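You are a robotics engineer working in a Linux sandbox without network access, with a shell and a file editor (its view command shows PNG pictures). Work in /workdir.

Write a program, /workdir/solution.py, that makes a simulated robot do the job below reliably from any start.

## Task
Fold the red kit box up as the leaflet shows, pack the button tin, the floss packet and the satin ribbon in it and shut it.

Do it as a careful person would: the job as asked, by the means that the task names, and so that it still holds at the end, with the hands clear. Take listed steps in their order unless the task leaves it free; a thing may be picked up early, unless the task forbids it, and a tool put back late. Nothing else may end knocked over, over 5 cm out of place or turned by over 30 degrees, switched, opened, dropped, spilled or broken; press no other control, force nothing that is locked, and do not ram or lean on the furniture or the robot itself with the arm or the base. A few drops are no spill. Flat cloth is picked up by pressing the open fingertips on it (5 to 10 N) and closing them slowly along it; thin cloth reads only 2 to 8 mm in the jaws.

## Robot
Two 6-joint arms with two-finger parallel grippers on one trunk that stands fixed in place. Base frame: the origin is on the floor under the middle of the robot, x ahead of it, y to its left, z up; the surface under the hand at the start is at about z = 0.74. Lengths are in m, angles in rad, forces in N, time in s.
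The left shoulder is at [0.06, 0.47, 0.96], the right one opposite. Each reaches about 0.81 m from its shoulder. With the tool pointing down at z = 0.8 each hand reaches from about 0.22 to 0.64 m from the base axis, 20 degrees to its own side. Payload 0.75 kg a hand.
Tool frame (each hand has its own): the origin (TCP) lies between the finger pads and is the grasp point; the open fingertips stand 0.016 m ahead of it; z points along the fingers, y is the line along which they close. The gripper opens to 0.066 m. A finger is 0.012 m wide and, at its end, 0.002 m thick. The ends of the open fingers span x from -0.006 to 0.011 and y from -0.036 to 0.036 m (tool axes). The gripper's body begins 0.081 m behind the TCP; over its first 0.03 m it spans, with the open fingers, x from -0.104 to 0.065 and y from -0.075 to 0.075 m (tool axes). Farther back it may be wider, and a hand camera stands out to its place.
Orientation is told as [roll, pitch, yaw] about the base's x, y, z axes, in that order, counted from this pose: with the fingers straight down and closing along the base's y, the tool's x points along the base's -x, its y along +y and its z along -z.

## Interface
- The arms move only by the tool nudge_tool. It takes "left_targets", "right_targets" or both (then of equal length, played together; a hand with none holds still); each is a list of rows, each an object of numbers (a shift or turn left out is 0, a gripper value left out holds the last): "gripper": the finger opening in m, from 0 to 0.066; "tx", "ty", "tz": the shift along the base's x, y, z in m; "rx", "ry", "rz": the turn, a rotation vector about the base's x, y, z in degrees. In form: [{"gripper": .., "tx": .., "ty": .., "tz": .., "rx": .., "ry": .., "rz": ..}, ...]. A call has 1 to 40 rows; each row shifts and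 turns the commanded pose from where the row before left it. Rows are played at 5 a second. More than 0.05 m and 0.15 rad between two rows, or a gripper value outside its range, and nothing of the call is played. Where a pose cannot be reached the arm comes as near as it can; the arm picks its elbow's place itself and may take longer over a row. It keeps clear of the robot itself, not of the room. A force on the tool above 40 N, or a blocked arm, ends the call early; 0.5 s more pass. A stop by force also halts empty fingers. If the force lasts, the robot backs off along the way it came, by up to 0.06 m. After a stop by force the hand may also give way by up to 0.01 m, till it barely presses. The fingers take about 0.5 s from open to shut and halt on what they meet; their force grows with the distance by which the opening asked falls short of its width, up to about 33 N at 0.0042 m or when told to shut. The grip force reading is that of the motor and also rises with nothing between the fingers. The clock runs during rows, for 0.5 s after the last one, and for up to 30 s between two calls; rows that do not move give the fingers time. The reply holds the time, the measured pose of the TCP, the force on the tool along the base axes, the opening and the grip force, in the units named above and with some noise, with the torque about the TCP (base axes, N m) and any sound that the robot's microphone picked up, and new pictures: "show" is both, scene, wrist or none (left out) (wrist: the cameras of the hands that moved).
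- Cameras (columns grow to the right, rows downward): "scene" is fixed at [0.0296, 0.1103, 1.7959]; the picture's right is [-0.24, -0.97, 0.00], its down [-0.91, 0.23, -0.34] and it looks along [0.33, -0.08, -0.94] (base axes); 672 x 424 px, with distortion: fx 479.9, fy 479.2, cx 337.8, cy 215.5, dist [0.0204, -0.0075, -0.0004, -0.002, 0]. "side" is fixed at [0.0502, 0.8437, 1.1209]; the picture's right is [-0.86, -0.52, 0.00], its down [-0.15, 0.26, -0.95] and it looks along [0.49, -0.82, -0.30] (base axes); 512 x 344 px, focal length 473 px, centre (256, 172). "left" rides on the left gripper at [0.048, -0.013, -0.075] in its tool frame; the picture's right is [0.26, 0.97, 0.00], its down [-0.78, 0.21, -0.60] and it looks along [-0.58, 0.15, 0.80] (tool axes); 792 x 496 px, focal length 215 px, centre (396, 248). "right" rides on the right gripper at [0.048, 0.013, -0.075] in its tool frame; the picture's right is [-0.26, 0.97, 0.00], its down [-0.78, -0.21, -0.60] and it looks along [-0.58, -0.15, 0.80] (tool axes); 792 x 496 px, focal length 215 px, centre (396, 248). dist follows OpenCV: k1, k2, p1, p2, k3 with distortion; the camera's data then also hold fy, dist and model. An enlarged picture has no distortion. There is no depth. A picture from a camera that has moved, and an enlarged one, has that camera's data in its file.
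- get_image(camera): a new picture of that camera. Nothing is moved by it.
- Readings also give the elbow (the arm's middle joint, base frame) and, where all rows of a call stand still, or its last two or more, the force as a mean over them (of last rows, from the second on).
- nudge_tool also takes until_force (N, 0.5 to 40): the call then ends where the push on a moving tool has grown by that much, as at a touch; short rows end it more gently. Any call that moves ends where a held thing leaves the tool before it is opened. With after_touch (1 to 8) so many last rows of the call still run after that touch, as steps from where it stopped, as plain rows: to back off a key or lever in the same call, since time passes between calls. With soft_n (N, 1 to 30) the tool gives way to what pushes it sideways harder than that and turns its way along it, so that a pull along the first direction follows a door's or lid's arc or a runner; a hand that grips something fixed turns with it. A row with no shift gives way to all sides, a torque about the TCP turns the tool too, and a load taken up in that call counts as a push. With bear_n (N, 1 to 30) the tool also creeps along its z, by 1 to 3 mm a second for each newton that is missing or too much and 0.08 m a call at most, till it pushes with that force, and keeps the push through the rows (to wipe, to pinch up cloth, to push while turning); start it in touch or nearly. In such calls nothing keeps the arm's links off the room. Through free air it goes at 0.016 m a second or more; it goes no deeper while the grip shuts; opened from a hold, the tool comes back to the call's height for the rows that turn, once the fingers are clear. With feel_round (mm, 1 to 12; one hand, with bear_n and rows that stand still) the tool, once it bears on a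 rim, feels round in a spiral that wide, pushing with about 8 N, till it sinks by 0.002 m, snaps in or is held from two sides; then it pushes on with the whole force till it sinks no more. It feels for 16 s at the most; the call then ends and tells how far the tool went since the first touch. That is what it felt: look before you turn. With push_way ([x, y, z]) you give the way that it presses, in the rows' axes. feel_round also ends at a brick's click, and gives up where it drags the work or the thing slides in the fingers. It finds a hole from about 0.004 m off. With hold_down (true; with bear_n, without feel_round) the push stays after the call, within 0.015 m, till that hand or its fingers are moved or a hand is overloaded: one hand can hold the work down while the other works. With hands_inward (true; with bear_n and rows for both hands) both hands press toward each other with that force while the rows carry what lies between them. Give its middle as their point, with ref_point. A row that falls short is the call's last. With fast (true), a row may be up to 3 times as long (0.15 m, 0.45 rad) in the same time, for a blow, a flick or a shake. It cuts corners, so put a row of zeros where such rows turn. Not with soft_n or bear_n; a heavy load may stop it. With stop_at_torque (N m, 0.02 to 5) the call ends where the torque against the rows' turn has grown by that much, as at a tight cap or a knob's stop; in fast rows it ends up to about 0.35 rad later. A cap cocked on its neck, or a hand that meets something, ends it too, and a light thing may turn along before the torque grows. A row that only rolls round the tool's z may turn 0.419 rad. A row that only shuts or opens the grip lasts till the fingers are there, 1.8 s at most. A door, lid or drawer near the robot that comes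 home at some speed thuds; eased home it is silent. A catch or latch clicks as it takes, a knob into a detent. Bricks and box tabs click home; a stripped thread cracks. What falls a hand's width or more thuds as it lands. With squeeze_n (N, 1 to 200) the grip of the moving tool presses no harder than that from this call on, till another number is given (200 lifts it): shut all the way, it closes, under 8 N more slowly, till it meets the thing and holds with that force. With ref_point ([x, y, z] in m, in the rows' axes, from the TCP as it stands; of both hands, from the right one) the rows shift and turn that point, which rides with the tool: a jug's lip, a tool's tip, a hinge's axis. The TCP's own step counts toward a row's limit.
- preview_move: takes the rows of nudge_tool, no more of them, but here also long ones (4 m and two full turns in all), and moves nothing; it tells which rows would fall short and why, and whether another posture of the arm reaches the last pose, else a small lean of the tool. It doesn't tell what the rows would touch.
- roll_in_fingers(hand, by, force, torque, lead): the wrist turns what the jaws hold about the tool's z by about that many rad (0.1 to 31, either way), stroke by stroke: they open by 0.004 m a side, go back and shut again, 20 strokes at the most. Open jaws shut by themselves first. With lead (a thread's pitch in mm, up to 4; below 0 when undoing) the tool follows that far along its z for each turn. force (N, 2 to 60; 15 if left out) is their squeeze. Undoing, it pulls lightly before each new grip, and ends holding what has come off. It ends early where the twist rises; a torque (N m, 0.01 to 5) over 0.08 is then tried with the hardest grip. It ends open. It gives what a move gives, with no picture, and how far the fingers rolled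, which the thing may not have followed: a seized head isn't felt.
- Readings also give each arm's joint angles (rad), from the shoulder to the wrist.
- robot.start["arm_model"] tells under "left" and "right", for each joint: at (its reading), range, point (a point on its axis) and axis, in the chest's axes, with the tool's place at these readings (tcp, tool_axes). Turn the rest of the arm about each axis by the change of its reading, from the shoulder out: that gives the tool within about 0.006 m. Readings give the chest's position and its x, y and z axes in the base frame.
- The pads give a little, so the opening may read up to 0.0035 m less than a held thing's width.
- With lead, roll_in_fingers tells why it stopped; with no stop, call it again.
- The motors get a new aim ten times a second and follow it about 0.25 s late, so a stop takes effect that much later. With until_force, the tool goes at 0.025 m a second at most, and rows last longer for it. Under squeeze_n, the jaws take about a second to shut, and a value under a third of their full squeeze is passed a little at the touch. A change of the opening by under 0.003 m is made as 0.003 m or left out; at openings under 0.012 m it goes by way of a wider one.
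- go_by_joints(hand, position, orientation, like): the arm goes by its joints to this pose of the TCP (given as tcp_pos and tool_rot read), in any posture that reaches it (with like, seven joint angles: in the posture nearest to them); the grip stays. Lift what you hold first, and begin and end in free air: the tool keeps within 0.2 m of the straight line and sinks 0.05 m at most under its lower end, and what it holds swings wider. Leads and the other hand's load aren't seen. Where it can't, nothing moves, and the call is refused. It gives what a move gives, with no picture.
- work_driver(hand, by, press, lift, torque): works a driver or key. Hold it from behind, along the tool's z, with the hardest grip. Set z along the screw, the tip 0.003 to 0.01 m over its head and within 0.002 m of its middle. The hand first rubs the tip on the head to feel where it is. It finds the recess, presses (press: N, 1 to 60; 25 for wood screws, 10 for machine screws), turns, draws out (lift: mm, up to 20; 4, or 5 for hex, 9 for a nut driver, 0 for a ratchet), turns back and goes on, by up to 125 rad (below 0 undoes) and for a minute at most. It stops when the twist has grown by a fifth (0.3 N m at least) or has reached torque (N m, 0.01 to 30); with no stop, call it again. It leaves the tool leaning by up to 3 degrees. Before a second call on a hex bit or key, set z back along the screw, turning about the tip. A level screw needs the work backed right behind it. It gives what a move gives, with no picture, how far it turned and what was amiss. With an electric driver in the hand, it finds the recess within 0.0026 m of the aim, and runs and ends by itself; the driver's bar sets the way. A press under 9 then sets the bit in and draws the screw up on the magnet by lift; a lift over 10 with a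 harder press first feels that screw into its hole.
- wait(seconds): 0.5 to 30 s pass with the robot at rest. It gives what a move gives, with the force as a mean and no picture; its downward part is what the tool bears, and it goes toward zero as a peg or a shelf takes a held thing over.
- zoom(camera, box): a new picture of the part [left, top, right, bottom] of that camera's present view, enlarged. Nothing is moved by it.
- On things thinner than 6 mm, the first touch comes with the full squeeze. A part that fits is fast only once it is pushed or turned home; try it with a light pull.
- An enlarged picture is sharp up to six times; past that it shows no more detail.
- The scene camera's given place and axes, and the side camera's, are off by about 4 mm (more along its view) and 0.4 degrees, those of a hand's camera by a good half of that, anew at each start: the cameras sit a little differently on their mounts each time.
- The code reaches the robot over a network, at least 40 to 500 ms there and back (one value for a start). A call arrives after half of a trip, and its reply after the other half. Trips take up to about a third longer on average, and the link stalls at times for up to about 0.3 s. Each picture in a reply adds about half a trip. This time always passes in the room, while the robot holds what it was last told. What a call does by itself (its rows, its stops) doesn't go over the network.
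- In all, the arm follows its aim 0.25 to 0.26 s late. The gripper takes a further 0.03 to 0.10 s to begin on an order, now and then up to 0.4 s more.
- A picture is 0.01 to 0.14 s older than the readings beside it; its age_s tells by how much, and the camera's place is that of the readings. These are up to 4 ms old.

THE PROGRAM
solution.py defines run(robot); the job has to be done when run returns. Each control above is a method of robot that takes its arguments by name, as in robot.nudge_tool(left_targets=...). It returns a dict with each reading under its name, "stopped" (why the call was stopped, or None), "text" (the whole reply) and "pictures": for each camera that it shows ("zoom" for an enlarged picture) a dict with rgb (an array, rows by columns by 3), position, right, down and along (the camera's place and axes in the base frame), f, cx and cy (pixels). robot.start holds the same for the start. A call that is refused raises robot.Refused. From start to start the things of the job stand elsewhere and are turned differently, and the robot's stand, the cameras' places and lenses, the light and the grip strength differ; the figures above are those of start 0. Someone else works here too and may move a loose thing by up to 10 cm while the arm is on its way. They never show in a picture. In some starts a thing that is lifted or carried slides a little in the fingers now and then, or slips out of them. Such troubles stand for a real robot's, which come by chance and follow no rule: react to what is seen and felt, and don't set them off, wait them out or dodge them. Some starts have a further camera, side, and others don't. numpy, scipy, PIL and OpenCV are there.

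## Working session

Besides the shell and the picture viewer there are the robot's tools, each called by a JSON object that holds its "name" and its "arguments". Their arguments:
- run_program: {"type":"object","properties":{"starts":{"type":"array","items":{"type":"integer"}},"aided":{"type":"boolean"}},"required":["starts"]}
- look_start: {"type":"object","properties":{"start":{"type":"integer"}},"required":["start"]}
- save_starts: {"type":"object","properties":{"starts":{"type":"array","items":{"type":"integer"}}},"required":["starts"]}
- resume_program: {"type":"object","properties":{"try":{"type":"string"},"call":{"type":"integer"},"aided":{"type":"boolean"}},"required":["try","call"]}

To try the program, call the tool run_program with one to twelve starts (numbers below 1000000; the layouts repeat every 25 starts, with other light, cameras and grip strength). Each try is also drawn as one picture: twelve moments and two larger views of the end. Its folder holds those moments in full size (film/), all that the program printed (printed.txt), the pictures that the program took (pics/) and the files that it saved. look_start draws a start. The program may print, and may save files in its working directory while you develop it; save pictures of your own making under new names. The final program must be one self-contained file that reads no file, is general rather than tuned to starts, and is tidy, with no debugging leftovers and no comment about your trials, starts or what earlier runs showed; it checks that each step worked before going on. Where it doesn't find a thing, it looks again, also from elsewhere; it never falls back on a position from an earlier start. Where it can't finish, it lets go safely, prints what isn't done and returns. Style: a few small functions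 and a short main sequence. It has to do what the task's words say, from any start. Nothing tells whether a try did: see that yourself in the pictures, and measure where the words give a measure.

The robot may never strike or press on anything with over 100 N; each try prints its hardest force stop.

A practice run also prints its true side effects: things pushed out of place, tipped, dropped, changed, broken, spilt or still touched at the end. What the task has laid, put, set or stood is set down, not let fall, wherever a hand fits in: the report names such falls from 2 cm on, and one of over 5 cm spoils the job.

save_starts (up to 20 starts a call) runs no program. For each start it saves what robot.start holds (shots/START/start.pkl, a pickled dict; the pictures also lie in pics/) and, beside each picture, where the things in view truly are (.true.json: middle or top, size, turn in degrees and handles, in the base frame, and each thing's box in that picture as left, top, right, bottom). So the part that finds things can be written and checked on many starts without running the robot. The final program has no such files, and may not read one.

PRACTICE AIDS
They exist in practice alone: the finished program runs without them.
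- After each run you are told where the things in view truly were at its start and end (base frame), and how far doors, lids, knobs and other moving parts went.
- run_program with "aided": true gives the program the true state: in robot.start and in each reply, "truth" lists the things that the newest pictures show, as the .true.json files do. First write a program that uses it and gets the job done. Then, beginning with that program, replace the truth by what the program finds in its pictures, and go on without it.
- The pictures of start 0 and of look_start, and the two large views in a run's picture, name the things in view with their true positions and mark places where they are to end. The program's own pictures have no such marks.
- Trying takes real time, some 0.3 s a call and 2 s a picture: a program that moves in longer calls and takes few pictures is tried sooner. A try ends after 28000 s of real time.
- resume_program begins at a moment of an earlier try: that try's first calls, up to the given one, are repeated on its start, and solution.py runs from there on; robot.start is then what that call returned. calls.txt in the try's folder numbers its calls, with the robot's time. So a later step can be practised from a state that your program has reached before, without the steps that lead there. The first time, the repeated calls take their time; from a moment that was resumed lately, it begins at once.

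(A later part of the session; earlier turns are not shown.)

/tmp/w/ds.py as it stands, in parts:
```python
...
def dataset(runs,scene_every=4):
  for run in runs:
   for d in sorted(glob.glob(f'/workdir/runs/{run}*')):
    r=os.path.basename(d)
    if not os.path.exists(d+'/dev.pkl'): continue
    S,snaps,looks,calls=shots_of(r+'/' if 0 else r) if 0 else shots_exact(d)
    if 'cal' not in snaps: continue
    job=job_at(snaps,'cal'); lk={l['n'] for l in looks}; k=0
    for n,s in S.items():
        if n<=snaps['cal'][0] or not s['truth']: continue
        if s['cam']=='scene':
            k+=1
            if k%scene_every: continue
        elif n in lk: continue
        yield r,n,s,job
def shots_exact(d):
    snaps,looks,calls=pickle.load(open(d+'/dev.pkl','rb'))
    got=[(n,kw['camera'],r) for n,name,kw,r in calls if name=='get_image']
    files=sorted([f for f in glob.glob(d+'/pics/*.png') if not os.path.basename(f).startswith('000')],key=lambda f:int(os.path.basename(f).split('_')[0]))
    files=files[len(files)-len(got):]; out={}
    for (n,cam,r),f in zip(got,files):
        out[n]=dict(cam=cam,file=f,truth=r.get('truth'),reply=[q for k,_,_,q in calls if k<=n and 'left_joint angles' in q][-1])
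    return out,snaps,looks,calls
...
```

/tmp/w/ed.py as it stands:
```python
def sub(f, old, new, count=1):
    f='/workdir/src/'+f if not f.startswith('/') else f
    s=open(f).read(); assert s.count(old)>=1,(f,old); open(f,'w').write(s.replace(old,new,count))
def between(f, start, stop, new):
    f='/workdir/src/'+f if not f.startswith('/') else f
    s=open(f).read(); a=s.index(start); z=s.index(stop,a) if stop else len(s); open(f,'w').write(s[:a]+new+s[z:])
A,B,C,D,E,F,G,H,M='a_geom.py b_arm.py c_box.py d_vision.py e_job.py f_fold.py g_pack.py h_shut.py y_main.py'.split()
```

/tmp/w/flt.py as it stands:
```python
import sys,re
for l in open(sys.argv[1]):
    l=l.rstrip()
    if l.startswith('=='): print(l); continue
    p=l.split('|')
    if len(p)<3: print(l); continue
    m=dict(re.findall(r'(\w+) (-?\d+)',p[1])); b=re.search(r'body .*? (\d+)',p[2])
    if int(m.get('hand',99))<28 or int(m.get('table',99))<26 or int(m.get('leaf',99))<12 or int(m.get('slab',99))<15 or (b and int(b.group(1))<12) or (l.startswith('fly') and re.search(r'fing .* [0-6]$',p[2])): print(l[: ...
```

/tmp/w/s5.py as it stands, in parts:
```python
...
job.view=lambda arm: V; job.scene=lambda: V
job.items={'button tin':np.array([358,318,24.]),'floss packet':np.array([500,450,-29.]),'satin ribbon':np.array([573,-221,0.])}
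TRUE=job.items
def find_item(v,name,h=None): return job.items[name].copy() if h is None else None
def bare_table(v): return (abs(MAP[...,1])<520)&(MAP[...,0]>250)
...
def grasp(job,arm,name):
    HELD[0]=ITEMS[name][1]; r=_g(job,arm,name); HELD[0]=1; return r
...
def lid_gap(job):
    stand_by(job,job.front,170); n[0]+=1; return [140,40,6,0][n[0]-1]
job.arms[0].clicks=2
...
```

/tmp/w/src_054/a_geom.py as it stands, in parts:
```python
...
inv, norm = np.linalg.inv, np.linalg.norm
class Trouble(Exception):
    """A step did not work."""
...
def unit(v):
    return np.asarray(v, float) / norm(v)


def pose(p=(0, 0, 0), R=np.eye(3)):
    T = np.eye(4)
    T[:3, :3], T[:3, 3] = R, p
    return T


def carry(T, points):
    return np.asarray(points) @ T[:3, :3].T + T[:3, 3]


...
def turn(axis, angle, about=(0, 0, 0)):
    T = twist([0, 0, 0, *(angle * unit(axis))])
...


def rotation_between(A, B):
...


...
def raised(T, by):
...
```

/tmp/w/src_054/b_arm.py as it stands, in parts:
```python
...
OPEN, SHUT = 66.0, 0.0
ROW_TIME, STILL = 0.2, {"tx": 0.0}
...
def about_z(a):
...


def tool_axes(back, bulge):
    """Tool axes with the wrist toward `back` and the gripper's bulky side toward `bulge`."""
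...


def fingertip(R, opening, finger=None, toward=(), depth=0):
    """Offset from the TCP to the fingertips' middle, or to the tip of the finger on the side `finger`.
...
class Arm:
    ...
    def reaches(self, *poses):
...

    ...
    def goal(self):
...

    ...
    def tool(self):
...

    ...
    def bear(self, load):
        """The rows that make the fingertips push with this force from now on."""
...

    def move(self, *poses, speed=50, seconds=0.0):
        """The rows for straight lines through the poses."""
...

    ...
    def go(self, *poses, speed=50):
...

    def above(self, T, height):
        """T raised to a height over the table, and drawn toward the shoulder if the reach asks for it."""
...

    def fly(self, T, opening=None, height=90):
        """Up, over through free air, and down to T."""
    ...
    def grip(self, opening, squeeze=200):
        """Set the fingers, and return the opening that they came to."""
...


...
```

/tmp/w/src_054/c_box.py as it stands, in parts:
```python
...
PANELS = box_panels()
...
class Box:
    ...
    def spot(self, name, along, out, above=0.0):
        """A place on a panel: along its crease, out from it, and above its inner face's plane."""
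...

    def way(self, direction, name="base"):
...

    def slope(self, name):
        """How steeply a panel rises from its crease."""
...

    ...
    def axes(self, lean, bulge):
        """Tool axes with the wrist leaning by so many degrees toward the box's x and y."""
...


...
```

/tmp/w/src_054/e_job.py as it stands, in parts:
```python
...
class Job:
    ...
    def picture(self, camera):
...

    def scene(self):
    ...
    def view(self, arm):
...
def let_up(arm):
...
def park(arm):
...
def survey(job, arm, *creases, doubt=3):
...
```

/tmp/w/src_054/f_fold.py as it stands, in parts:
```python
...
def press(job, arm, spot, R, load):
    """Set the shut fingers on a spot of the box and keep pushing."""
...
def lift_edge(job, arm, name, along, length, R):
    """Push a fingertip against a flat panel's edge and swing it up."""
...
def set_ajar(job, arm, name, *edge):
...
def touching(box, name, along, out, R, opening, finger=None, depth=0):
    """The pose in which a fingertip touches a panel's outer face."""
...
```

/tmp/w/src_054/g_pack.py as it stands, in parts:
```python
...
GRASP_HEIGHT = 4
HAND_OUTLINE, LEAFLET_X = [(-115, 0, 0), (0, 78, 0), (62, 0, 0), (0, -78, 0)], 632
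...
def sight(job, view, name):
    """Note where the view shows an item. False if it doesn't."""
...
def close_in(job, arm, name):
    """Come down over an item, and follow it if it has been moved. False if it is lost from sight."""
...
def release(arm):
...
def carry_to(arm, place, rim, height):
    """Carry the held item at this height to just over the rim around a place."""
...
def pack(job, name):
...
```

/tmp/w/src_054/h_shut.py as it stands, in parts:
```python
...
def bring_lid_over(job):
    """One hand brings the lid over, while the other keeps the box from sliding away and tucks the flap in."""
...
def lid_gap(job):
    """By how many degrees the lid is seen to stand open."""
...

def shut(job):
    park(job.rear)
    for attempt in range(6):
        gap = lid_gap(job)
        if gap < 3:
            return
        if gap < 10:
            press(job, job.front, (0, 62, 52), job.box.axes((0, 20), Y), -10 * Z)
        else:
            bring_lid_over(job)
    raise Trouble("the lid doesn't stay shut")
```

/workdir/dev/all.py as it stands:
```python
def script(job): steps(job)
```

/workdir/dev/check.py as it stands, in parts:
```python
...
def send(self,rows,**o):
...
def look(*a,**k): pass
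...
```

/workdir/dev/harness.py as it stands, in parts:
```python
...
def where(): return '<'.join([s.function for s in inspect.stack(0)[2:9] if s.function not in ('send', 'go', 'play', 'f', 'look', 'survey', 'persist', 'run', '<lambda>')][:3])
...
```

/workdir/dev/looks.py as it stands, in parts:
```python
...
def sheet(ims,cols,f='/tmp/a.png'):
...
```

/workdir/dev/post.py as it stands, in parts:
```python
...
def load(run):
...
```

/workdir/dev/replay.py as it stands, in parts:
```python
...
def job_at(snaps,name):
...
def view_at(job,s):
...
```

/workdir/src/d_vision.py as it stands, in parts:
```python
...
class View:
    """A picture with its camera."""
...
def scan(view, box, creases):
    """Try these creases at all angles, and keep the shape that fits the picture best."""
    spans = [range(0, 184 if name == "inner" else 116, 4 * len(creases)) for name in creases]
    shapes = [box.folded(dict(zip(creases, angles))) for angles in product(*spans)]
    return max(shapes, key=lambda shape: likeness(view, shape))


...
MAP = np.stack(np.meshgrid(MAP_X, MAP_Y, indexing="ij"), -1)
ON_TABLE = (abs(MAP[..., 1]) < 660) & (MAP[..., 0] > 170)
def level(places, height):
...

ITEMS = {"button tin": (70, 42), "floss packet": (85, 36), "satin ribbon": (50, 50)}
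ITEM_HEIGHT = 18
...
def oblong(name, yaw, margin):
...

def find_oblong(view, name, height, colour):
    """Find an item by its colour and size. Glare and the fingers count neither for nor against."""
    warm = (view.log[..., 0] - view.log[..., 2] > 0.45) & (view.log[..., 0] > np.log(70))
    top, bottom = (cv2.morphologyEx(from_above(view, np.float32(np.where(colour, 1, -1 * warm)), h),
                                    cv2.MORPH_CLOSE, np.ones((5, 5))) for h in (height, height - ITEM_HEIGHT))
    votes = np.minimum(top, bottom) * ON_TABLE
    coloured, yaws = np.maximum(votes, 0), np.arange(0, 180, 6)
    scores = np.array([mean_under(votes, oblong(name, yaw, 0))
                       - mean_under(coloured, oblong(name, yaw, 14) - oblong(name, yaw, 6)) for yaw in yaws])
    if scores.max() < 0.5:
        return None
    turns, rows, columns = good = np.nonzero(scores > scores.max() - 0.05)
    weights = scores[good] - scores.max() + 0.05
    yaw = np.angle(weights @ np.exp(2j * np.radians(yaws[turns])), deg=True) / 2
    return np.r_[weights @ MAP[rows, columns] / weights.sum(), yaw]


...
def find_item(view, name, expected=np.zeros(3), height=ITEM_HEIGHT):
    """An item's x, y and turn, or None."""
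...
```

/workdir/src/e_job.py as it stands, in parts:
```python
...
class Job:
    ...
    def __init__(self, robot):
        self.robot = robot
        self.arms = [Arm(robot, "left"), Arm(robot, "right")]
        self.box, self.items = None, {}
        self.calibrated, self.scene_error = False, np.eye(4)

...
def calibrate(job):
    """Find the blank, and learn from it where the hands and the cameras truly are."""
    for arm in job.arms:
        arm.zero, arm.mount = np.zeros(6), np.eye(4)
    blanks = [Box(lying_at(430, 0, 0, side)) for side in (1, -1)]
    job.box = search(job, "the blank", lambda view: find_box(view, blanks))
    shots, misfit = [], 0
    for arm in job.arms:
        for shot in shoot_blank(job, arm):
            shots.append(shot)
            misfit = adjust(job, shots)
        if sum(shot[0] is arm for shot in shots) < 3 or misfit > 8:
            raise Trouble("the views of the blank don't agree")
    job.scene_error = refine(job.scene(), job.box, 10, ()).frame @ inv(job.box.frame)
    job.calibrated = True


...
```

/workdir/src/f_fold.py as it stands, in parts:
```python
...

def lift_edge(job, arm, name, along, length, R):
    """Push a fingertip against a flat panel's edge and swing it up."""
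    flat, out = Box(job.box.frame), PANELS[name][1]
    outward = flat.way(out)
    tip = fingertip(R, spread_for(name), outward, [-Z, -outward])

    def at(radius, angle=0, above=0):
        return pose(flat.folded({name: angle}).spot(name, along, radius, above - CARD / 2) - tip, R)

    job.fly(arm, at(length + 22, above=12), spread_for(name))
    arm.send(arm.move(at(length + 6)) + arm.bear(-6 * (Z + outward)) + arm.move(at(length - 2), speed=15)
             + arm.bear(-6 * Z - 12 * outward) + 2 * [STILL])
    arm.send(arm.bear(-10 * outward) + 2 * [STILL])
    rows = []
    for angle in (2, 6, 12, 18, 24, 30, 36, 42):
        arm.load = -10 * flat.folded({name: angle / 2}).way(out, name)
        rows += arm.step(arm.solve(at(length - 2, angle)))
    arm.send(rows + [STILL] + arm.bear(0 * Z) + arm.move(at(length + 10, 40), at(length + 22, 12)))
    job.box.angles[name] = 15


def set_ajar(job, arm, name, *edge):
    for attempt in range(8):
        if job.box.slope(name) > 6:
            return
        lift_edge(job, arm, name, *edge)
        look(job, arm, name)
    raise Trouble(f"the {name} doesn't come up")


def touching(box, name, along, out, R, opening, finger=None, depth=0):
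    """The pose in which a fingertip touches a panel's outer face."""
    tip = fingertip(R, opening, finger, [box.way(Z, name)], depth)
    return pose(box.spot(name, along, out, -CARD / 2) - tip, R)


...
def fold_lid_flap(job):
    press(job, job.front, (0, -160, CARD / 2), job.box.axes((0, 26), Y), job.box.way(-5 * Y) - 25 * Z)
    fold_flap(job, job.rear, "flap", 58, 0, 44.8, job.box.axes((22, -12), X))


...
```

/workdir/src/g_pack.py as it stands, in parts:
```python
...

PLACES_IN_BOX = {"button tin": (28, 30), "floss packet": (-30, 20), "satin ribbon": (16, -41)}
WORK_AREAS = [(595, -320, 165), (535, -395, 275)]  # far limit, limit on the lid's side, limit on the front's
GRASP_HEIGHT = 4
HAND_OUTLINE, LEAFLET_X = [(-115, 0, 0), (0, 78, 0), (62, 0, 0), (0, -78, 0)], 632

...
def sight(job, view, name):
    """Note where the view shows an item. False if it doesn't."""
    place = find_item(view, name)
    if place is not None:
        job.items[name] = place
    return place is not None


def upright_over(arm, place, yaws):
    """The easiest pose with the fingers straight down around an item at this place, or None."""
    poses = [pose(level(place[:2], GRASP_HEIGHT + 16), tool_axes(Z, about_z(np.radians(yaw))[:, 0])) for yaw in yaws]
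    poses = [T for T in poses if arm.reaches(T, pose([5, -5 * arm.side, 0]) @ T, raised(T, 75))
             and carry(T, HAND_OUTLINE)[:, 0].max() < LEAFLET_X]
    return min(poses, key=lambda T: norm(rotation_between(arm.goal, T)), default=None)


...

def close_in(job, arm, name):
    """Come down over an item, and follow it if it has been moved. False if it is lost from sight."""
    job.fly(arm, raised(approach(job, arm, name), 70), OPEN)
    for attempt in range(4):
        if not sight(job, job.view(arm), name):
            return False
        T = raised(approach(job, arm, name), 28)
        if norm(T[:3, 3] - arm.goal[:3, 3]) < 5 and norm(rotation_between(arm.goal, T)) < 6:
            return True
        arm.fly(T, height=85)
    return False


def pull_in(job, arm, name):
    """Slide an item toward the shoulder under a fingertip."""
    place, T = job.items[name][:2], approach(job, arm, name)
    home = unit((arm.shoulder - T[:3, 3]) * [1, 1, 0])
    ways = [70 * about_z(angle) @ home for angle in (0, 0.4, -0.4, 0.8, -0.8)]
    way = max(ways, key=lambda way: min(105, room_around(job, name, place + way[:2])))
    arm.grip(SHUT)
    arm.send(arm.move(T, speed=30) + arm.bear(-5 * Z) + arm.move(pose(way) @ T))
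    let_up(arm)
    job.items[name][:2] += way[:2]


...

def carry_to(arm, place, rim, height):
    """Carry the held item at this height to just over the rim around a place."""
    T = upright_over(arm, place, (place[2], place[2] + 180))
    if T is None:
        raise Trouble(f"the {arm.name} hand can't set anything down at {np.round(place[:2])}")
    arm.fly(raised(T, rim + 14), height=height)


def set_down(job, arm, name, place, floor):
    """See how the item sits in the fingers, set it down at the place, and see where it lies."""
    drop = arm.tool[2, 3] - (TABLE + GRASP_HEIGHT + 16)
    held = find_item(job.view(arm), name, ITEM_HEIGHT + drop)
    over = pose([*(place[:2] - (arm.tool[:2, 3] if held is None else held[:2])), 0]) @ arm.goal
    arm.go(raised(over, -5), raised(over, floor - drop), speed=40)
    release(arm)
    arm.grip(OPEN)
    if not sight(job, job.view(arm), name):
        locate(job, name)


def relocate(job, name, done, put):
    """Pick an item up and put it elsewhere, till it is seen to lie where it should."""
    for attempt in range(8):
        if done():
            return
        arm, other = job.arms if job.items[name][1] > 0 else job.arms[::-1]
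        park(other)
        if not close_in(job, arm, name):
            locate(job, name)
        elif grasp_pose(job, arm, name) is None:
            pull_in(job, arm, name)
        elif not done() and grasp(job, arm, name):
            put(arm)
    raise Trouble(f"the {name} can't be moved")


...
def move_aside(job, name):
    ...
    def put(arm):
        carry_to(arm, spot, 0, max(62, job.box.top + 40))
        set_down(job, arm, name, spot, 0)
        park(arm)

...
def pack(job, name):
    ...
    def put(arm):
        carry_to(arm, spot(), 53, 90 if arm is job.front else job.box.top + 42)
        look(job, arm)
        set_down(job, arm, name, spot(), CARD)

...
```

View /tmp/a.png

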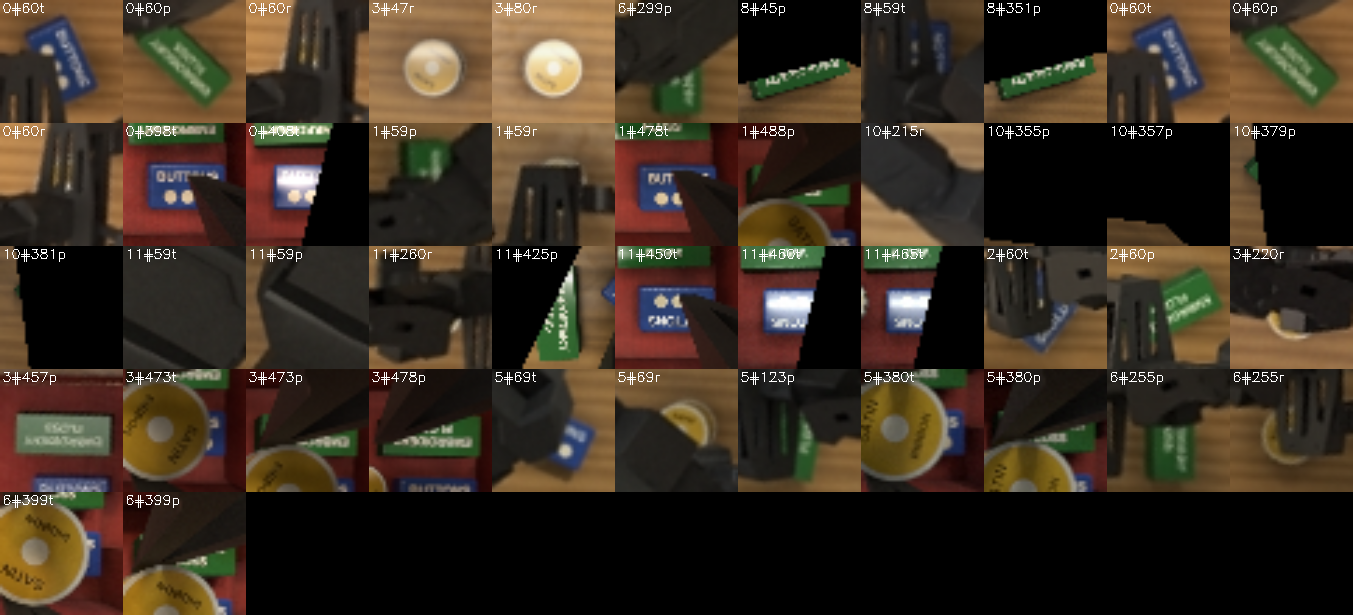

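```bash
cd /workdir && sed -n '/^def mean_under/,$p' src/d_vision.py | head -60; cat > /tmp/w/r6.py <<'E'
exec(open('/tmp/w/ds.py').read())
src=open('/workdir/src/d_vision.py').read(); a=src.index('def find_oblong'); z=src.index('    if scores.max() <')
exec(src[a:z]+'    return scores.max(axis=0)\n')
def rep(tag,v,c,name,h=18):
    s=find_item(v,name,height=h); d=norm(MAP-c[:2],axis=-1)
    return f'{tag} {np.where(d<30,s,0).max():.2f} f{np.where(d>70,s,0).max():.2f}'
for run,n,name in [('051_start0',60,'floss packet'),('051_start0',60,'button tin'),('052_start3',457,'floss packet'),('052_start0',398,'button tin'),('052_start10',402,'floss packet'),('052_start5',352,'floss packet'),('052_start2',60,'floss packet')]:
    S,snaps,*_=shots_exact(f'/workdir/runs/{run}'); job=job_at(snaps,'cal'); s=S[n]; v=view_at(job,s); t=[t for t in s['truth'] if t['name']==name][0]
    print(rep(f'{run} {n} {name}',v,carry(job.G,1000*np.array(t['centre'])),name))
for s in sorted(int(d.split('/')[-1]) for d in glob.glob('/workdir/shots/*')):
    T={}
    for f in glob.glob(f'/workdir/shots/{s}/pics/*.true.json'):
        t=json.load(open(f)); t=t if isinstance(t,list) else t.get('things',t)
        for x in t: T[x['name']]=x
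    print(s,*[rep(cam[0]+name[0],View(picture(f'/workdir/shots/{s}/pics/000_{cam}.png')),1000*np.array(T[name]['centre']) if name in T else np.zeros(3),name) for cam in ('scene','left') for name in list(ITEMS)[:2]],sep=' | ')
E
python3 /tmp/w/r6.py
```

```text
def mean_under(image, mask):
    return cv2.filter2D(image, -1, np.float32(mask / mask.sum()))


def ring_mean(image, inner=9, outer=19):
    radius = norm(MAP[:23, :23] - MAP[11, 11], axis=-1)
    return mean_under(image, (inner <= radius) & (radius <= outer))


def oblong(name, yaw, margin):
    places = (MAP[:51, :51] - MAP[25, 25]) @ about_z(np.radians(yaw))[:2, :2]
    return np.clip(0.5 + np.min(np.array(ITEMS[name]) / 2 + margin - abs(places), axis=-1) / MAP_STEP, 0, 1)


def find_oblong(view, name, height, colour):
    """Find an item by its colour and size. Glare and the fingers count neither for nor against."""
    warm = (view.log[..., 0] - view.log[..., 2] > 0.45) & (view.log[..., 0] > np.log(70))
    top, bottom = (cv2.morphologyEx(from_above(view, np.float32(np.where(colour, 1, -1 * warm)), h),
                                    cv2.MORPH_CLOSE, np.ones((5, 5))) for h in (height, height - ITEM_HEIGHT))
    votes = np.minimum(top, bottom) * ON_TABLE
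    coloured, yaws = np.maximum(votes, 0), np.arange(0, 180, 6)
    scores = np.array([mean_under(votes, oblong(name, yaw, 0))
                       - mean_under(coloured, oblong(name, yaw, 14) - oblong(name, yaw, 6)) for yaw in yaws])
    if scores.max() < 0.5:
        return None
    turns, rows, columns = good = np.nonzero(scores > scores.max() - 0.05)
    weights = scores[good] - scores.max() + 0.05
    yaw = np.angle(weights @ np.exp(2j * np.radians(yaws[turns])), deg=True) / 2
    return np.r_[weights @ MAP[rows, columns] / weights.sum(), yaw]


def find_spool(view, height, expected):
    """The ribbon's spool has a yellow label with a white middle and a white rim."""
    red, green, blue = np.moveaxis(from_above(view, view.log, height), -1, 0)
    pale = blue - 0.7 * green
    label = ring_mean(pale)
    contrast = np.minimum(ring_mean(pale, 0, 4) - label, 2 * (ring_mean(pale, 22.3, 24.6) - label))
    score = contrast / (np.sqrt(abs(ring_mean(pale ** 2) - label ** 2)) + 0.03)
    score += 1.2 * (norm(MAP - expected[:2], axis=-1) < 20)
    score *= ON_TABLE & (ring_mean(green - blue) > 0.05) & (ring_mean(red - green) < 0.7)
    return np.r_[MAP.reshape(-1, 2)[score.argmax()], 0] if score.max() > 2.6 else None


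def find_item(view, name, expected=np.zeros(3), height=ITEM_HEIGHT):
    """An item's x, y and turn, or None."""
    red, green, blue = np.moveaxis(view.log, -1, 0)
    if name == "button tin":
        return find_oblong(view, name, height, (blue - red > 0.25) & (blue - green > 0.18))
    if name == "floss packet":
        return find_oblong(view, name, height, (green - red > 0.25) & (green - blue > 0.25))
    return find_spool(view, height, expected)
051_start0 60 floss packet 0.50 f0.00
051_start0 60 button tin 0.50 f0.00
052_start3 457 floss packet 0.00 f0.00
052_start0 398 button tin 0.47 f0.00
052_start10 402 floss packet 0.64 f0.00
052_start5 352 floss packet 0.61 f0.00
052_start2 60 floss packet 0.42 f0.00
0 | sb 0.74 f0.00 | sf 0.41 f0.00 | lb 0.60 f0.00 | lf 0.42 f0.00
1 | sb 0.61 f0.00 | sf 0.67 f0.00 | lb 0.00 f0.00 | lf 0.16 f0.00
2 | sb 0.75 f0.00 | sf 0.76 f0.00 | lb 0.58 f0.00 | lf 0.83 f0.00
3 | sb 0.32 f0.00 | sf 0.76 f0.00 | lb 0.33 f0.00 | lf 0.00 f0.00
4 | sb 0.75 f0.00 | sf 0.26 f0.00 | lb 0.63 f0.00 | lf 0.69 f0.00
5 | sb 0.82 f0.00 | sf 0.59 f0.05 | lb 0.86 f0.00 | lf 0.77 f0.00
6 | sb 0.55 f0.00 | sf 0.54 f0.00 | lb 0.36 f0.00 | lf 0.84 f0.00
7 | sb 0.65 f0.00 | sf 0.62 f0.00 | lb 0.41 f0.00 | lf 0.44 f0.00
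8 | sb 0.60 f0.00 | sf 0.20 f0.00 | lb 0.19 f0.00 | lf 0.84 f0.00
9 | sb 0.56 f0.00 | sf 0.09 f0.00 | lb 0.47 f0.00 | lf 0.39 f0.00
10 | sb 0.74 f0.00 | sf 0.73 f0.00 | lb 0.00 f0.00 | lf 0.00 f0.00
11 | sb 0.79 f0.00 | sf 0.79 f0.00 | lb 0.85 f0.00 | lf 0.01 f0.00
25 | sb 0.80 f0.00 | sf 0.32 f0.00 | lb 0.78 f0.00 | lf 0.50 f0.00
26 | sb 0.41 f0.00 | sf 0.21 f0.00 | lb 0.37 f0.00 | lf 0.76 f0.00
27 | sb 0.58 f0.00 | sf 0.26 f0.02 | lb 0.50 f0.00 | lf 0.55 f0.00
28 | sb 0.71 f0.00 | sf 0.76 f0.00 | lb 0.46 f0.00 | lf 0.18 f0.00
29 | sb 0.73 f0.00 | sf 0.79 f0.00 | lb 0.67 f0.00 | lf 0.81 f0.00
30 | sb 0.70 f0.00 | sf 0.42 f0.00 | lb 0.83 f0.00 | lf 0.75 f0.00
31 | sb 0.69 f0.00 | sf 0.70 f0.08 | lb 0.27 f0.00 | lf 0.81 f0.00
32 | sb 0.72 f0.00 | sf 0.58 f0.00 | lb 0.27 f0.00 | lf 0.24 f0.00
33 | sb 0.72 f0.00 | sf 0.42 f0.00 | lb 0.19 f0.00 | lf 0.74 f0.00
34 | sb 0.52 f0.00 | sf 0.41 f0.01 | lb 0.60 f0.00 | lf 0.76 f0.00
35 | sb 0.59 f0.00 | sf 0.77 f0.08 | lb 0.51 f0.00 | lf 0.78 f0.00
36 | sb 0.82 f0.00 | sf 0.76 f0.00 | lb 0.85 f0.00 | lf 0.05 f0.00
50 | sb 0.64 f0.00 | sf 0.40 f0.00 | lb 0.75 f0.00 | lf 0.67 f0.00
51 | sb 0.81 f0.00 | sf 0.12 f0.00 | lb 0.37 f0.00 | lf 0.76 f0.00
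52 | sb 0.06 f0.00 | sf 0.63 f0.00 | lb 0.67 f0.00 | lf 0.81 f0.00
53 | sb 0.76 f0.00 | sf 0.75 f0.00 | lb 0.56 f0.00 | lf 0.17 f0.00
54 | sb 0.76 f0.00 | sf 0.82 f0.00 | lb 0.46 f0.00 | lf 0.86 f0.00
55 | sb 0.78 f0.00 | sf 0.69 f0.00 | lb 0.87 f0.00 | lf 0.46 f0.00
56 | sb 0.74 f0.00 | sf 0.86 f0.00 | lb 0.34 f0.00 | lf 0.84 f0.00
57 | sb 0.85 f0.00 | sf 0.69 f0.00 | lb 0.60 f0.00 | lf 0.58 f0.00
```

```bash
cd /workdir && cat > /tmp/w/e1.py <<'E'
exec(open('/tmp/w/ed.py').read())
sub(D,'scores.max() < 0.5','scores.max() < 0.35')
sub(D,'(green - red > 0.25) & (green - blue > 0.25)','(green - red > 0.14) & (green - blue > 0.17)')
sub(D,'(blue - red > 0.25) & (blue - green > 0.18)','(blue - red > 0.22) & (blue - green > 0.15)')
E
python3 /tmp/w/e1.py; python3 /tmp/w/r6.py | awk 'NR<=7 || /f0\.[1-9]/'
```

```text
051_start0 60 floss packet 0.67 f0.00
051_start0 60 button tin 0.51 f0.00
052_start3 457 floss packet 0.40 f0.00
052_start0 398 button tin 0.47 f0.00
052_start10 402 floss packet 0.66 f0.00
052_start5 352 floss packet 0.69 f0.00
052_start2 60 floss packet 0.55 f0.85
2 | sb 0.77 f0.00 | sf 0.84 f0.79 | lb 0.64 f0.00 | lf 0.85 f0.00
4 | sb 0.76 f0.00 | sf 0.43 f0.84 | lb 0.66 f0.00 | lf 0.79 f0.00
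5 | sb 0.84 f0.00 | sf 0.72 f0.77 | lb 0.87 f0.00 | lf 0.91 f0.00
8 | sb 0.69 f0.00 | sf 0.29 f0.57 | lb 0.23 f0.00 | lf 0.86 f0.00
11 | sb 0.83 f0.00 | sf 0.83 f0.51 | lb 0.86 f0.00 | lf 0.24 f0.00
28 | sb 0.72 f0.00 | sf 0.82 f0.56 | lb 0.51 f0.00 | lf 0.45 f0.00
29 | sb 0.75 f0.00 | sf 0.85 f0.62 | lb 0.69 f0.00 | lf 0.86 f0.00
30 | sb 0.73 f0.00 | sf 0.53 f0.12 | lb 0.84 f0.00 | lf 0.83 f0.00
31 | sb 0.74 f0.00 | sf 0.79 f0.10 | lb 0.28 f0.00 | lf 0.85 f0.00
32 | sb 0.74 f0.00 | sf 0.65 f0.18 | lb 0.28 f0.00 | lf 0.53 f0.00
35 | sb 0.64 f0.00 | sf 0.83 f0.10 | lb 0.56 f0.00 | lf 0.85 f0.00
36 | sb 0.84 f0.00 | sf 0.79 f0.72 | lb 0.88 f0.00 | lf 0.17 f0.00
55 | sb 0.81 f0.00 | sf 0.80 f0.58 | lb 0.88 f0.00 | lf 0.75 f0.00
56 | sb 0.77 f0.00 | sf 0.92 f0.10 | lb 0.36 f0.00 | lf 0.88 f0.00
```

```bash
cd /workdir && grep -n "green - red >\|blue - red >" src/d_vision.py; cat > /tmp/w/r7.py <<'E'
exec(open('/tmp/w/ds.py').read())
ims=[]
for s in (2,4,5,36):
    v=View(picture(f'/workdir/shots/{s}/pics/000_scene.png')); red,green,blue=np.moveaxis(v.log,-1,0)
    m=(green-red>0.14)&(green-blue>0.17); m2=(green-red>0.25)&(green-blue>0.25)
    im=v.rgb.copy(); im[m]=(0,255,255); im[m2]=(255,0,255); ims.append(im)
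sheet(ims,2)
E
python3 /tmp/w/r7.py
```

```text
308:        return find_oblong(view, name, height, (blue - red > 0.22) & (blue - green > 0.15))
310:        return find_oblong(view, name, height, (green - red > 0.14) & (green - blue > 0.17))
```

View /tmp/a.png

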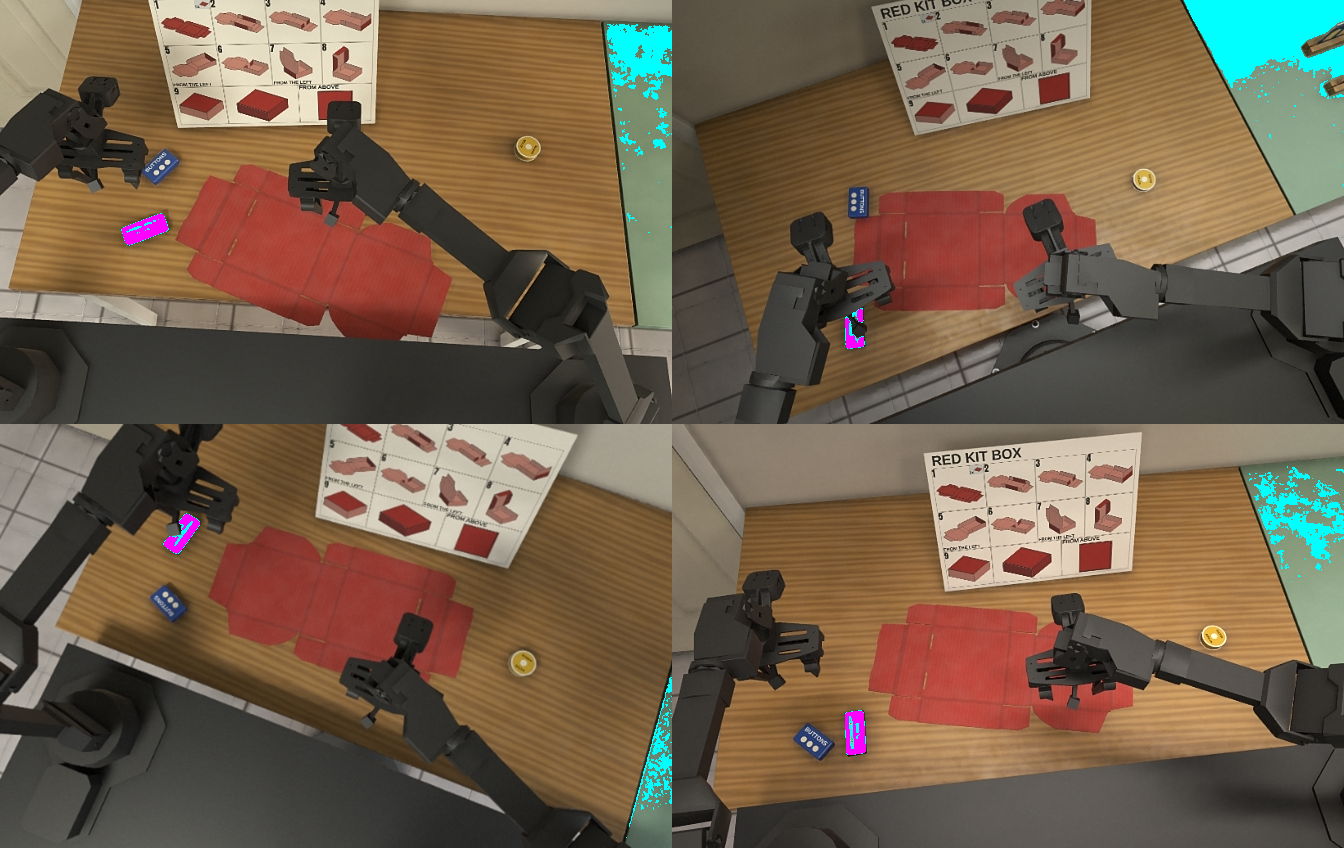

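```bash
cd /workdir && cat > /tmp/w/e1.py <<'E'
exec(open('/tmp/w/ed.py').read())
sub(D,'(green - red > 0.14) & (green - blue > 0.17)','(green - red > 0.25) & (green - blue > 0.25)')
sub(D,'(blue - red > 0.22) & (blue - green > 0.15)','(blue - red > 0.25) & (blue - green > 0.18)')
sub(D,'votes = np.minimum(top, bottom) * ON_TABLE','votes = np.minimum(top, bottom)')
sub(D,'''oblong(name, yaw, 6)) for yaw in yaws])
''','''oblong(name, yaw, 6)) for yaw in yaws])
    scores *= ON_TABLE
''')
sub(G,'''    place = find_item(view, name)
''','''    place = find_item(view, name, job.items.get(name, 0 * Z))
''')
sub(G,'held = find_item(job.view(arm), name, ITEM_HEIGHT + drop)','held = find_item(job.view(arm), name, arm.tool[:3, 3], ITEM_HEIGHT + drop)')
sub(D,'expected=np.zeros(3)','expected=0 * Z')
E
python3 /tmp/w/e1.py; python3 - <<'E'
import glob,json,numpy as np
for s in range(12):
    T={}
    for f in glob.glob(f'/workdir/shots/{s}/pics/*.true.json'):
        t=json.load(open(f)); t=t if isinstance(t,list) else t.get('things',t)
        for x in t: T[x['name']]=x
    print(s,*[(k,[round(1000*a) for a in v.get('centre',v.get('top',[0,0]))[:2]],v.get('yaw'), [round(1000*a) for a in v['size']] if 'leaf' in k else '') for k,v in T.items() if 'red kit box ' not in k])
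E
```

```text
0 ('red kit box', [405, 36], 175.0, '') ('button tin', [358, 318], 24.0, '') ('floss packet', [544, 387], -134.0, '') ('satin ribbon', [414, -467], -1.0, '')
1 ('red kit box', [461, 30], -174.0, '') ('button tin', [603, 357], 53.0, '') ('floss packet', [401, 294], -65.0, '') ('satin ribbon', [402, -429], -56.0, '')
2 ('red kit box', [369, 84], 161.0, '') ('button tin', [514, 343], -37.0, '') ('floss packet', [376, 350], -64.0, '') ('satin ribbon', [601, -417], -30.0, '')
3 ('red kit box', [502, 200], 161.0, '') ('button tin', [600, 381], 104.0, '') ('floss packet', [718, 427], -29.0, '') ('satin ribbon', [455, -302], -123.0, '')
4 ('red kit box', [460, 158], 160.0, '') ('button tin', [624, 294], 162.0, '') ('floss packet', [367, 383], 165.0, '') ('satin ribbon', [441, -321], 167.0, '')
5 ('red kit box', [452, 90], 4.0, '') ('button tin', [322, 495], 65.0, '') ('floss packet', [470, 531], 169.0, '') ('satin ribbon', [466, -221], 75.0, '')
6 ('red kit box', [443, -66], 5.0, '') ('button tin', [654, 322], 73.0, '') ('floss packet', [349, 343], 29.0, '') ('satin ribbon', [470, -402], 156.0, '')
7 ('red kit box', [459, 79], -176.0, '') ('button tin', [623, 314], -178.0, '') ('floss packet', [489, 352], -9.0, '') ('satin ribbon', [565, -452], 145.0, '')
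8 ('red kit box', [357, 119], -40.0, '') ('button tin', [320, 353], 16.0, '') ('floss packet', [385, 513], -75.0, '') ('satin ribbon', [573, -221], 169.0, '')
9 ('red kit box', [436, -56], 11.0, '') ('button tin', [652, 386], 138.0, '') ('floss packet', [439, 378], 170.0, '') ('satin ribbon', [473, -321], -15.0, '')
10 ('red kit box', [483, 45], -174.0, '') ('button tin', [686, 218], -99.0, '') ('floss packet', [600, 321], -133.0, '') ('satin ribbon', [487, -374], -15.0, '')
11 ('red kit box', [436, 205], 169.0, '') ('button tin', [302, 509], -132.0, '') ('floss packet', [311, 430], 3.0, '') ('satin ribbon', [435, -315], -163.0, '')
```

```bash
cd /workdir && cat > /tmp/w/e1.py <<'E'
exec(open('/tmp/w/ed.py').read())
# 1 lift_edge
sub(F,'def lift_edge(job, arm, name, along, length, R):','def lift_edge(job, arm, name, along, length, R, force):')
sub(F,'arm.bear(-6 * Z - 12 * outward) + 2 * [STILL])','arm.bear(-6 * Z - (force + 2) * outward) + 2 * [STILL])')
sub(F,'arm.send(arm.bear(-10 * outward) + 2 * [STILL])','arm.send(arm.bear(-force * outward) + 2 * [STILL])')
sub(F,'arm.load = -10 * flat.folded','arm.load = -force * flat.folded')
between(F,'def set_ajar(','def touching(','''def set_ajar(job, arm, name, along, length, R):
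    """Lift a panel by its edge till a finger fits under it; try harder, and at a slant, where the finger slips."""
    for force, slant in [(10, 0), (15, 0), (15, 12)] * 3:
        if job.box.slope(name) > 6:
            return
        slanted = turn(np.cross(Z, job.box.way(PANELS[name][1])), slant)[:3, :3] @ R
        lift_edge(job, arm, name, along, length, slanted, force)
        look(job, arm, name)
    raise Trouble(f"the {name} doesn't come up")


''')
sub(F,'job.box.axes((22, -12), X))','job.box.axes((16, -5), X))')
# 3 spool, leaflet
sub(D,'''def mean_under(''','''def far_obstacles(view):
    """Where, far out on the table, something larger than the items stands, such as the leaflet."""
    covered = np.uint8(~bare_table(view) & (MAP[..., 0] > 580))
    return MAP[cv2.morphologyEx(covered, cv2.MORPH_OPEN, np.ones((25, 25))) > 0]


def mean_under(''')
sub(E,'''        self.box, self.items = None, {}
''','''        self.box, self.items, self.obstacles = None, {}, None
''')
sub(E,'''    job.calibrated = True
''','''    job.obstacles = far_obstacles(job.scene())
    job.calibrated = True
''')
sub(G,'HAND_OUTLINE, LEAFLET_X = [(-115, 0, 0), (0, 78, 0), (62, 0, 0), (0, -78, 0)], 632','HAND_OUTLINE = [(-115, 0, 0), (0, 78, 0), (62, 0, 0), (0, -78, 0)]')
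between(G,'def upright_over(','def close_in(','''def clear_of_obstacles(job, T):
    """The gripper's body is high enough to overhang the foot of the leaflet, which leans back."""
    return all(x < 632 or norm(job.obstacles - (x, y), axis=1).min(initial=99) > 30 for x, y, _ in carry(T, HAND_OUTLINE))


def upright_over(job, arm, place, yaws):
    """The easiest pose with the fingers straight down around an item at this place, or None."""
    poses = [pose(level(place[:2], GRASP_HEIGHT + 16), tool_axes(Z, about_z(np.radians(yaw))[:, 0])) for yaw in yaws]
    poses = [T for T in poses if arm.reaches(T, pose([5, -5 * arm.side, 0]) @ T, raised(T, 75)) and clear_of_obstacles(job, T)]
    return min(poses, key=lambda T: norm(rotation_between(arm.goal, T)), default=None)


def grasp_pose(job, arm, name):
    place = job.items[name]
    return upright_over(job, arm, place, range(0, 360, 30) if name == SPOOL else (place[2], place[2] + 180))


def leaning_onto(job, arm, name):
    """The pose for an item that is too far off for an upright grasp: around the spool, or on top of the others."""
    place = level(job.items[name][:2], GRASP_HEIGHT if name == SPOOL else ITEM_HEIGHT)
    home = unit((arm.shoulder - place) * [1, 1, 0])
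    for lean in (0.4, 0.7, 1.0, 1.3):
        R = tool_axes(Z + lean * home, -home)
        T = pose(place - fingertip(R, SHUT, toward=[-Z]), R)
        if arm.reaches(pose(-10 * home) @ T, raised(T, 75)):
            break
    return T


def approach(job, arm, name):
    T = grasp_pose(job, arm, name)
    return leaning_onto(job, arm, name) if T is None else T


''')
sub(G,'''def close_in(job, arm, name):
    """Come down over an item, and follow it if it has been moved. False if it is lost from sight."""
    job.fly(arm, raised(approach(job, arm, name), 70), OPEN)''','''def close_in(job, arm, name, height):
    """Come down over an item, and follow it if it has been moved. False if it is lost from sight."""
    job.fly(arm, raised(approach(job, arm, name), height), OPEN)''')
sub(G,'if not close_in(job, arm, name):','if not close_in(job, arm, name, 70 - 18 * (attempt % 2)):')
sub(G,'''    """Slide an item toward the shoulder under a fingertip."""''','''    """Slide an item toward the shoulder: the spool between the fingers, the others under a fingertip."""''')
sub(G,'''    arm.grip(SHUT)
    arm.send(arm.move(T, speed=30) + arm.bear(-5 * Z) + arm.move(pose(way) @ T))
    let_up(arm)
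''','''    if name != SPOOL:
        T = pose(-4 * home) @ T
        arm.grip(SHUT)
        arm.send(arm.move(T, speed=30) + arm.bear(-7 * Z) + arm.move(pose(way) @ T))
        let_up(arm)
    elif grasp(job, arm, name):
        arm.go(pose(way) @ arm.goal)
        release(arm)
''')
sub(G,'def carry_to(arm, place, rim, height):','def carry_to(job, arm, place, rim, height):')
sub(G,'T = upright_over(arm, place, (place[2], place[2] + 180))','T = upright_over(job, arm, place, (place[2], place[2] + 180))')
sub(G,'carry_to(arm, spot, 0','carry_to(job, arm, spot, 0')
sub(G,'carry_to(arm, spot(), 53','carry_to(job, arm, spot(), 53')
sub(D,'''ITEMS = {"button tin": (70, 42), "floss packet": (85, 36), "satin ribbon": (50, 50)}''','''TIN, FLOSS, SPOOL = "button tin", "floss packet", "satin ribbon"
ITEMS = {TIN: (70, 42), FLOSS: (85, 36), SPOOL: (50, 50)}''')
sub(D,'if name == "button tin":','if name == TIN:'); sub(D,'if name == "floss packet":','if name == FLOSS:')
sub(G,'{"button tin": (28, 30), "floss packet": (-30, 20), "satin ribbon": (16, -41)}','{TIN: (28, 30), FLOSS: (-30, 20), SPOOL: (16, -41)}')
# 4 lid
sub(D,'''    spans = [range(0, 184 if name == "inner" else 116, 4 * len(creases)) for name in creases]''','''    limits = {"inner": 184, "front": 97, "back": 97, "lid": 97}
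    spans = [range(0, limits.get(name, 116), 4 * len(creases)) for name in creases]''')
between(H,'def shut(job):',None,'''def contents_show(job):
    view = job.view(job.front)
    return any(find_item(view, name) is not None for name in (TIN, FLOSS))


def check_contents(job):
    """Pack again whatever is seen to lie outside the box."""
    for arm in job.arms:
        park(arm)
    view = job.scene()
    for name in ITEMS:
        sight(job, view, name)
        pack(job, name)


def shut(job):
    if job.box.angles["lid"] < 30:
        check_contents(job)
        park(job.rear)
        survey(job, job.front)
        bring_lid_over(job)
    for attempt in range(5):
        park(job.rear)
        gap = lid_gap(job)
        if gap < 3 and not contents_show(job):
            return
        if gap < 10:
            press(job, job.front, (0, 62, 52), job.box.axes((0, 20), Y), -10 * Z)
        else:
            bring_lid_over(job)
    raise Trouble("the lid doesn't stay shut")
''')
sub('/tmp/w/s5.py','def find_item(v,name,h=None): return job.items[name].copy() if h is None else None','def find_item(v,name,e=None,h=None): return job.items[name].copy() if h is None else None\ndef contents_show(job): return False\njob.obstacles=MAP[(MAP[...,0]>610)&(abs(MAP[...,1]-100)<200)]')
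sub('/tmp/w/s5.py','[140,40,6,0]','[40,6,0]')
sub('/tmp/w/s5.py',"np.array([573,-221,0.])","np.array([690,-321,0.])")
E
python3 /tmp/w/e1.py; git diff --no-index --stat /tmp/w/src_054 src | cat; sed -n '/^def shut/,$p' src/h_shut.py | tail -3; (python3 dev/check.py 1 /tmp/w/s5.py 0 0 > /tmp/w/c1.txt 2>&1 & python3 dev/check.py -1 /tmp/w/s5.py 0 0 > /tmp/w/c2.txt 2>&1; wait); python3 /tmp/w/flt.py /tmp/w/c1.txt | cut -c1-110;  python3 /tmp/w/flt.py /tmp/w/c2.txt | grep -v '^==' | cut -c1-110
```

```text
        else:
            bring_lid_over(job)
    raise Trouble("the lid doesn't stay shut")
== fold the near side
go<push<crease<fold_flap               F n16 |  table 52 hand 18  |  fing near side 1
go<crease<fold_flap<fold_side          F n10 |  hand 18  |  fing near side 25
== fold the far side
go<push<crease<fold_flap               F n16 |  table 52 hand 18 leaf 58  |  fing far side 1
go<crease<fold_flap<fold_side          F n10 |  hand 18  |  fing far side 25
== turn the front ears in
fly<fly<stand_by<survey                F n24 |    |  fing far front ear 3
fly<fly<stand_by<survey                F n17 |    |  fing near front ear 3
== crease the inner wall
go<push<crease<crease_inner_wall       F n13 |  table 27 hand 27  |  fing inner 1
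go<crease<crease_inner_wall            F n 8 |  table 48 hand 27  |  fing inner 16
== crease the front wall
fly<fly<stand_by<survey                F n20 |    |  fing inner 2
== lock the front wall
fly<fly<raise_front_wall<roll_over     F n26 |  hand 56  |  fing inner 1
seat_tabs<lock_front_wall              L n19 |  hand 24 slab 53  |  fing near front ear 9
let_up<seat_tabs<lock_front_wall       L n 8 |  hand 24 slab 56  |  fing inner 12
go<seat_tabs<lock_front_wall           L n14 |  hand 26  |  fing inner 21
== turn the far back ear in
== turn the near back ear in
== fold the far wing
== fold the near wing
go<push<crease<fold_flap               L n14 |  hand 26  |  fing near wing 1
go<crease<fold_flap<fold_wing          L n 9 |  hand 26  |  fing near wing 22
== fold the lid's flap
fly<fly<push<crease                    L n 9 |  leaf 58  |  fing flap 1
== fold the back wall
go<raise_back_wall<fold_back_wall      L n30 |  table 28  |  body flap 1 fing flap 0
go<fold_back_wall                      L n24 |  table 31  |  body flap 1 fing flap 0
== pack the button tin
== pack the floss packet
== pack the satin ribbon
== shut the box
go<raise_back_wall<bring_lid_over<shut L n27 |  table 30  |  body lid 1 fing flap 0
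go<bring_lid_over<shut                 L n 4 |  table 48  |  body lid 0 fing lid 17
follow<bring_lid_over<shut             L n 5 |  table 14  |  body lid 0 fing lid 1
follow<lower_lid<bring_lid_over<shut   L n31 |  table 14  |  fing back 0
fly<fly<bring_lid_over<shut            L n22 |  table 14  | 
follow<lower_lid<bring_lid_over<shut   L n33 |  table 14  |  fing back 0
fly<fly<press<shut                     F n 9 |    |  body flap 8 fing flap 1
press<shut                             F n 7 |    |  body flap 1 fing flap 1
let_up<stand_by<lid_gap<shut           F n 8 |    |  body flap 2 fing flap 2
fly<fly<stand_by<lid_gap               F n 8 |    |  body flap 19 fing flap 0
clock 1099
go<push<crease<fold_flap               F n16 |  table 52 hand 20  |  fing near side 1
go<crease<fold_flap<fold_side          F n10 |  hand 20  |  fing near side 25
go<push<crease<fold_flap               F n16 |  table 52 hand 15 leaf 58  |  fing far side 1
go<crease<fold_flap<fold_side          F n10 |  hand 15  |  fing far side 25
fly<fly<stand_by<survey                F n24 |    |  fing far front ear 3
fly<fly<stand_by<survey                F n17 |    |  fing near front ear 3
go<push<crease<crease_inner_wall       F n13 |  table 27 hand 27  |  fing inner 1
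go<crease<crease_inner_wall            F n 8 |  table 48 hand 27  |  fing inner 16
fly<fly<stand_by<survey                F n20 |    |  fing inner 2
fly<fly<raise_front_wall<roll_over     F n26 |  hand 56  |  fing inner 1
seat_tabs<lock_front_wall              L n19 |  hand 25 slab 53  |  fing near front ear 9
let_up<seat_tabs<lock_front_wall       L n 8 |  hand 25 slab 56  |  fing inner 12
go<seat_tabs<lock_front_wall           L n14 |  hand 27  |  fing inner 21
go<push<crease<fold_flap               L n14 |  hand 26  |  fing near wing 1
go<crease<fold_flap<fold_wing          L n 9 |  hand 26  |  fing near wing 22
fly<fly<push<crease                    L n 9 |  leaf 58  |  fing flap 1
go<raise_back_wall<fold_back_wall      L n30 |  table 28  |  body flap 1 fing flap 0
go<fold_back_wall                      L n24 |  table 31  |  body flap 1 fing flap 0
fly<carry_to<put<relocate              F n21 |  leaf -23  |  fing rim 22
go<raise_back_wall<bring_lid_over<shut L n27 |  table 30  |  body lid 1 fing flap 0
go<bring_lid_over<shut                 L n 4 |  table 48  |  body lid 0 fing lid 17
follow<bring_lid_over<shut             L n 5 |  table 14  |  body lid 0 fing lid 1
follow<lower_lid<bring_lid_over<shut   L n31 |  table 14  |  fing back 0
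fly<fly<bring_lid_over<shut            L n22 |  table 14  | 
follow<lower_lid<bring_lid_over<shut   L n33 |  table 14  |  fing back 0
fly<fly<press<shut                     F n 9 |    |  body flap 8 fing flap 1
press<shut                             F n 7 |    |  body flap 1 fing flap 1
let_up<stand_by<lid_gap<shut           F n 8 |    |  body flap 2 fing flap 2
fly<fly<stand_by<lid_gap               F n 8 |    |  body flap 19 fing flap 0
clock 1129bash: git: command not found
```

```bash
cd /workdir && cat > /tmp/w/e1.py <<'E'
exec(open('/tmp/w/ed.py').read())
sub(H,'''        gap = lid_gap(job)
        if gap < 3 and not contents_show(job):
            return
        if gap < 10:
            press(job, job.front, (0, 62, 52), job.box.axes((0, 20), Y), -10 * Z)
        else:
            bring_lid_over(job)
''','''        gap = lid_gap(job)
        if gap > 10 or contents_show(job):
            bring_lid_over(job)
        elif gap > 3:
            press(job, job.front, (0, 62, 52), job.box.axes((0, 20), Y), -10 * Z)
        else:
            return
''')
sub(G,'''    arm.fly(raised(T, rim + 14), height=height)
''','''    if arm.goal[0, 3] > 530:
        arm.fly(pose((510 - arm.goal[0, 3]) * X) @ arm.above(arm.goal, height), height=height)
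    arm.fly(raised(T, rim + 14), height=height)
''')
E
python3 /tmp/w/e1.py; python3 dev/mk.py dev/all.py
```

```text
(no output)
```

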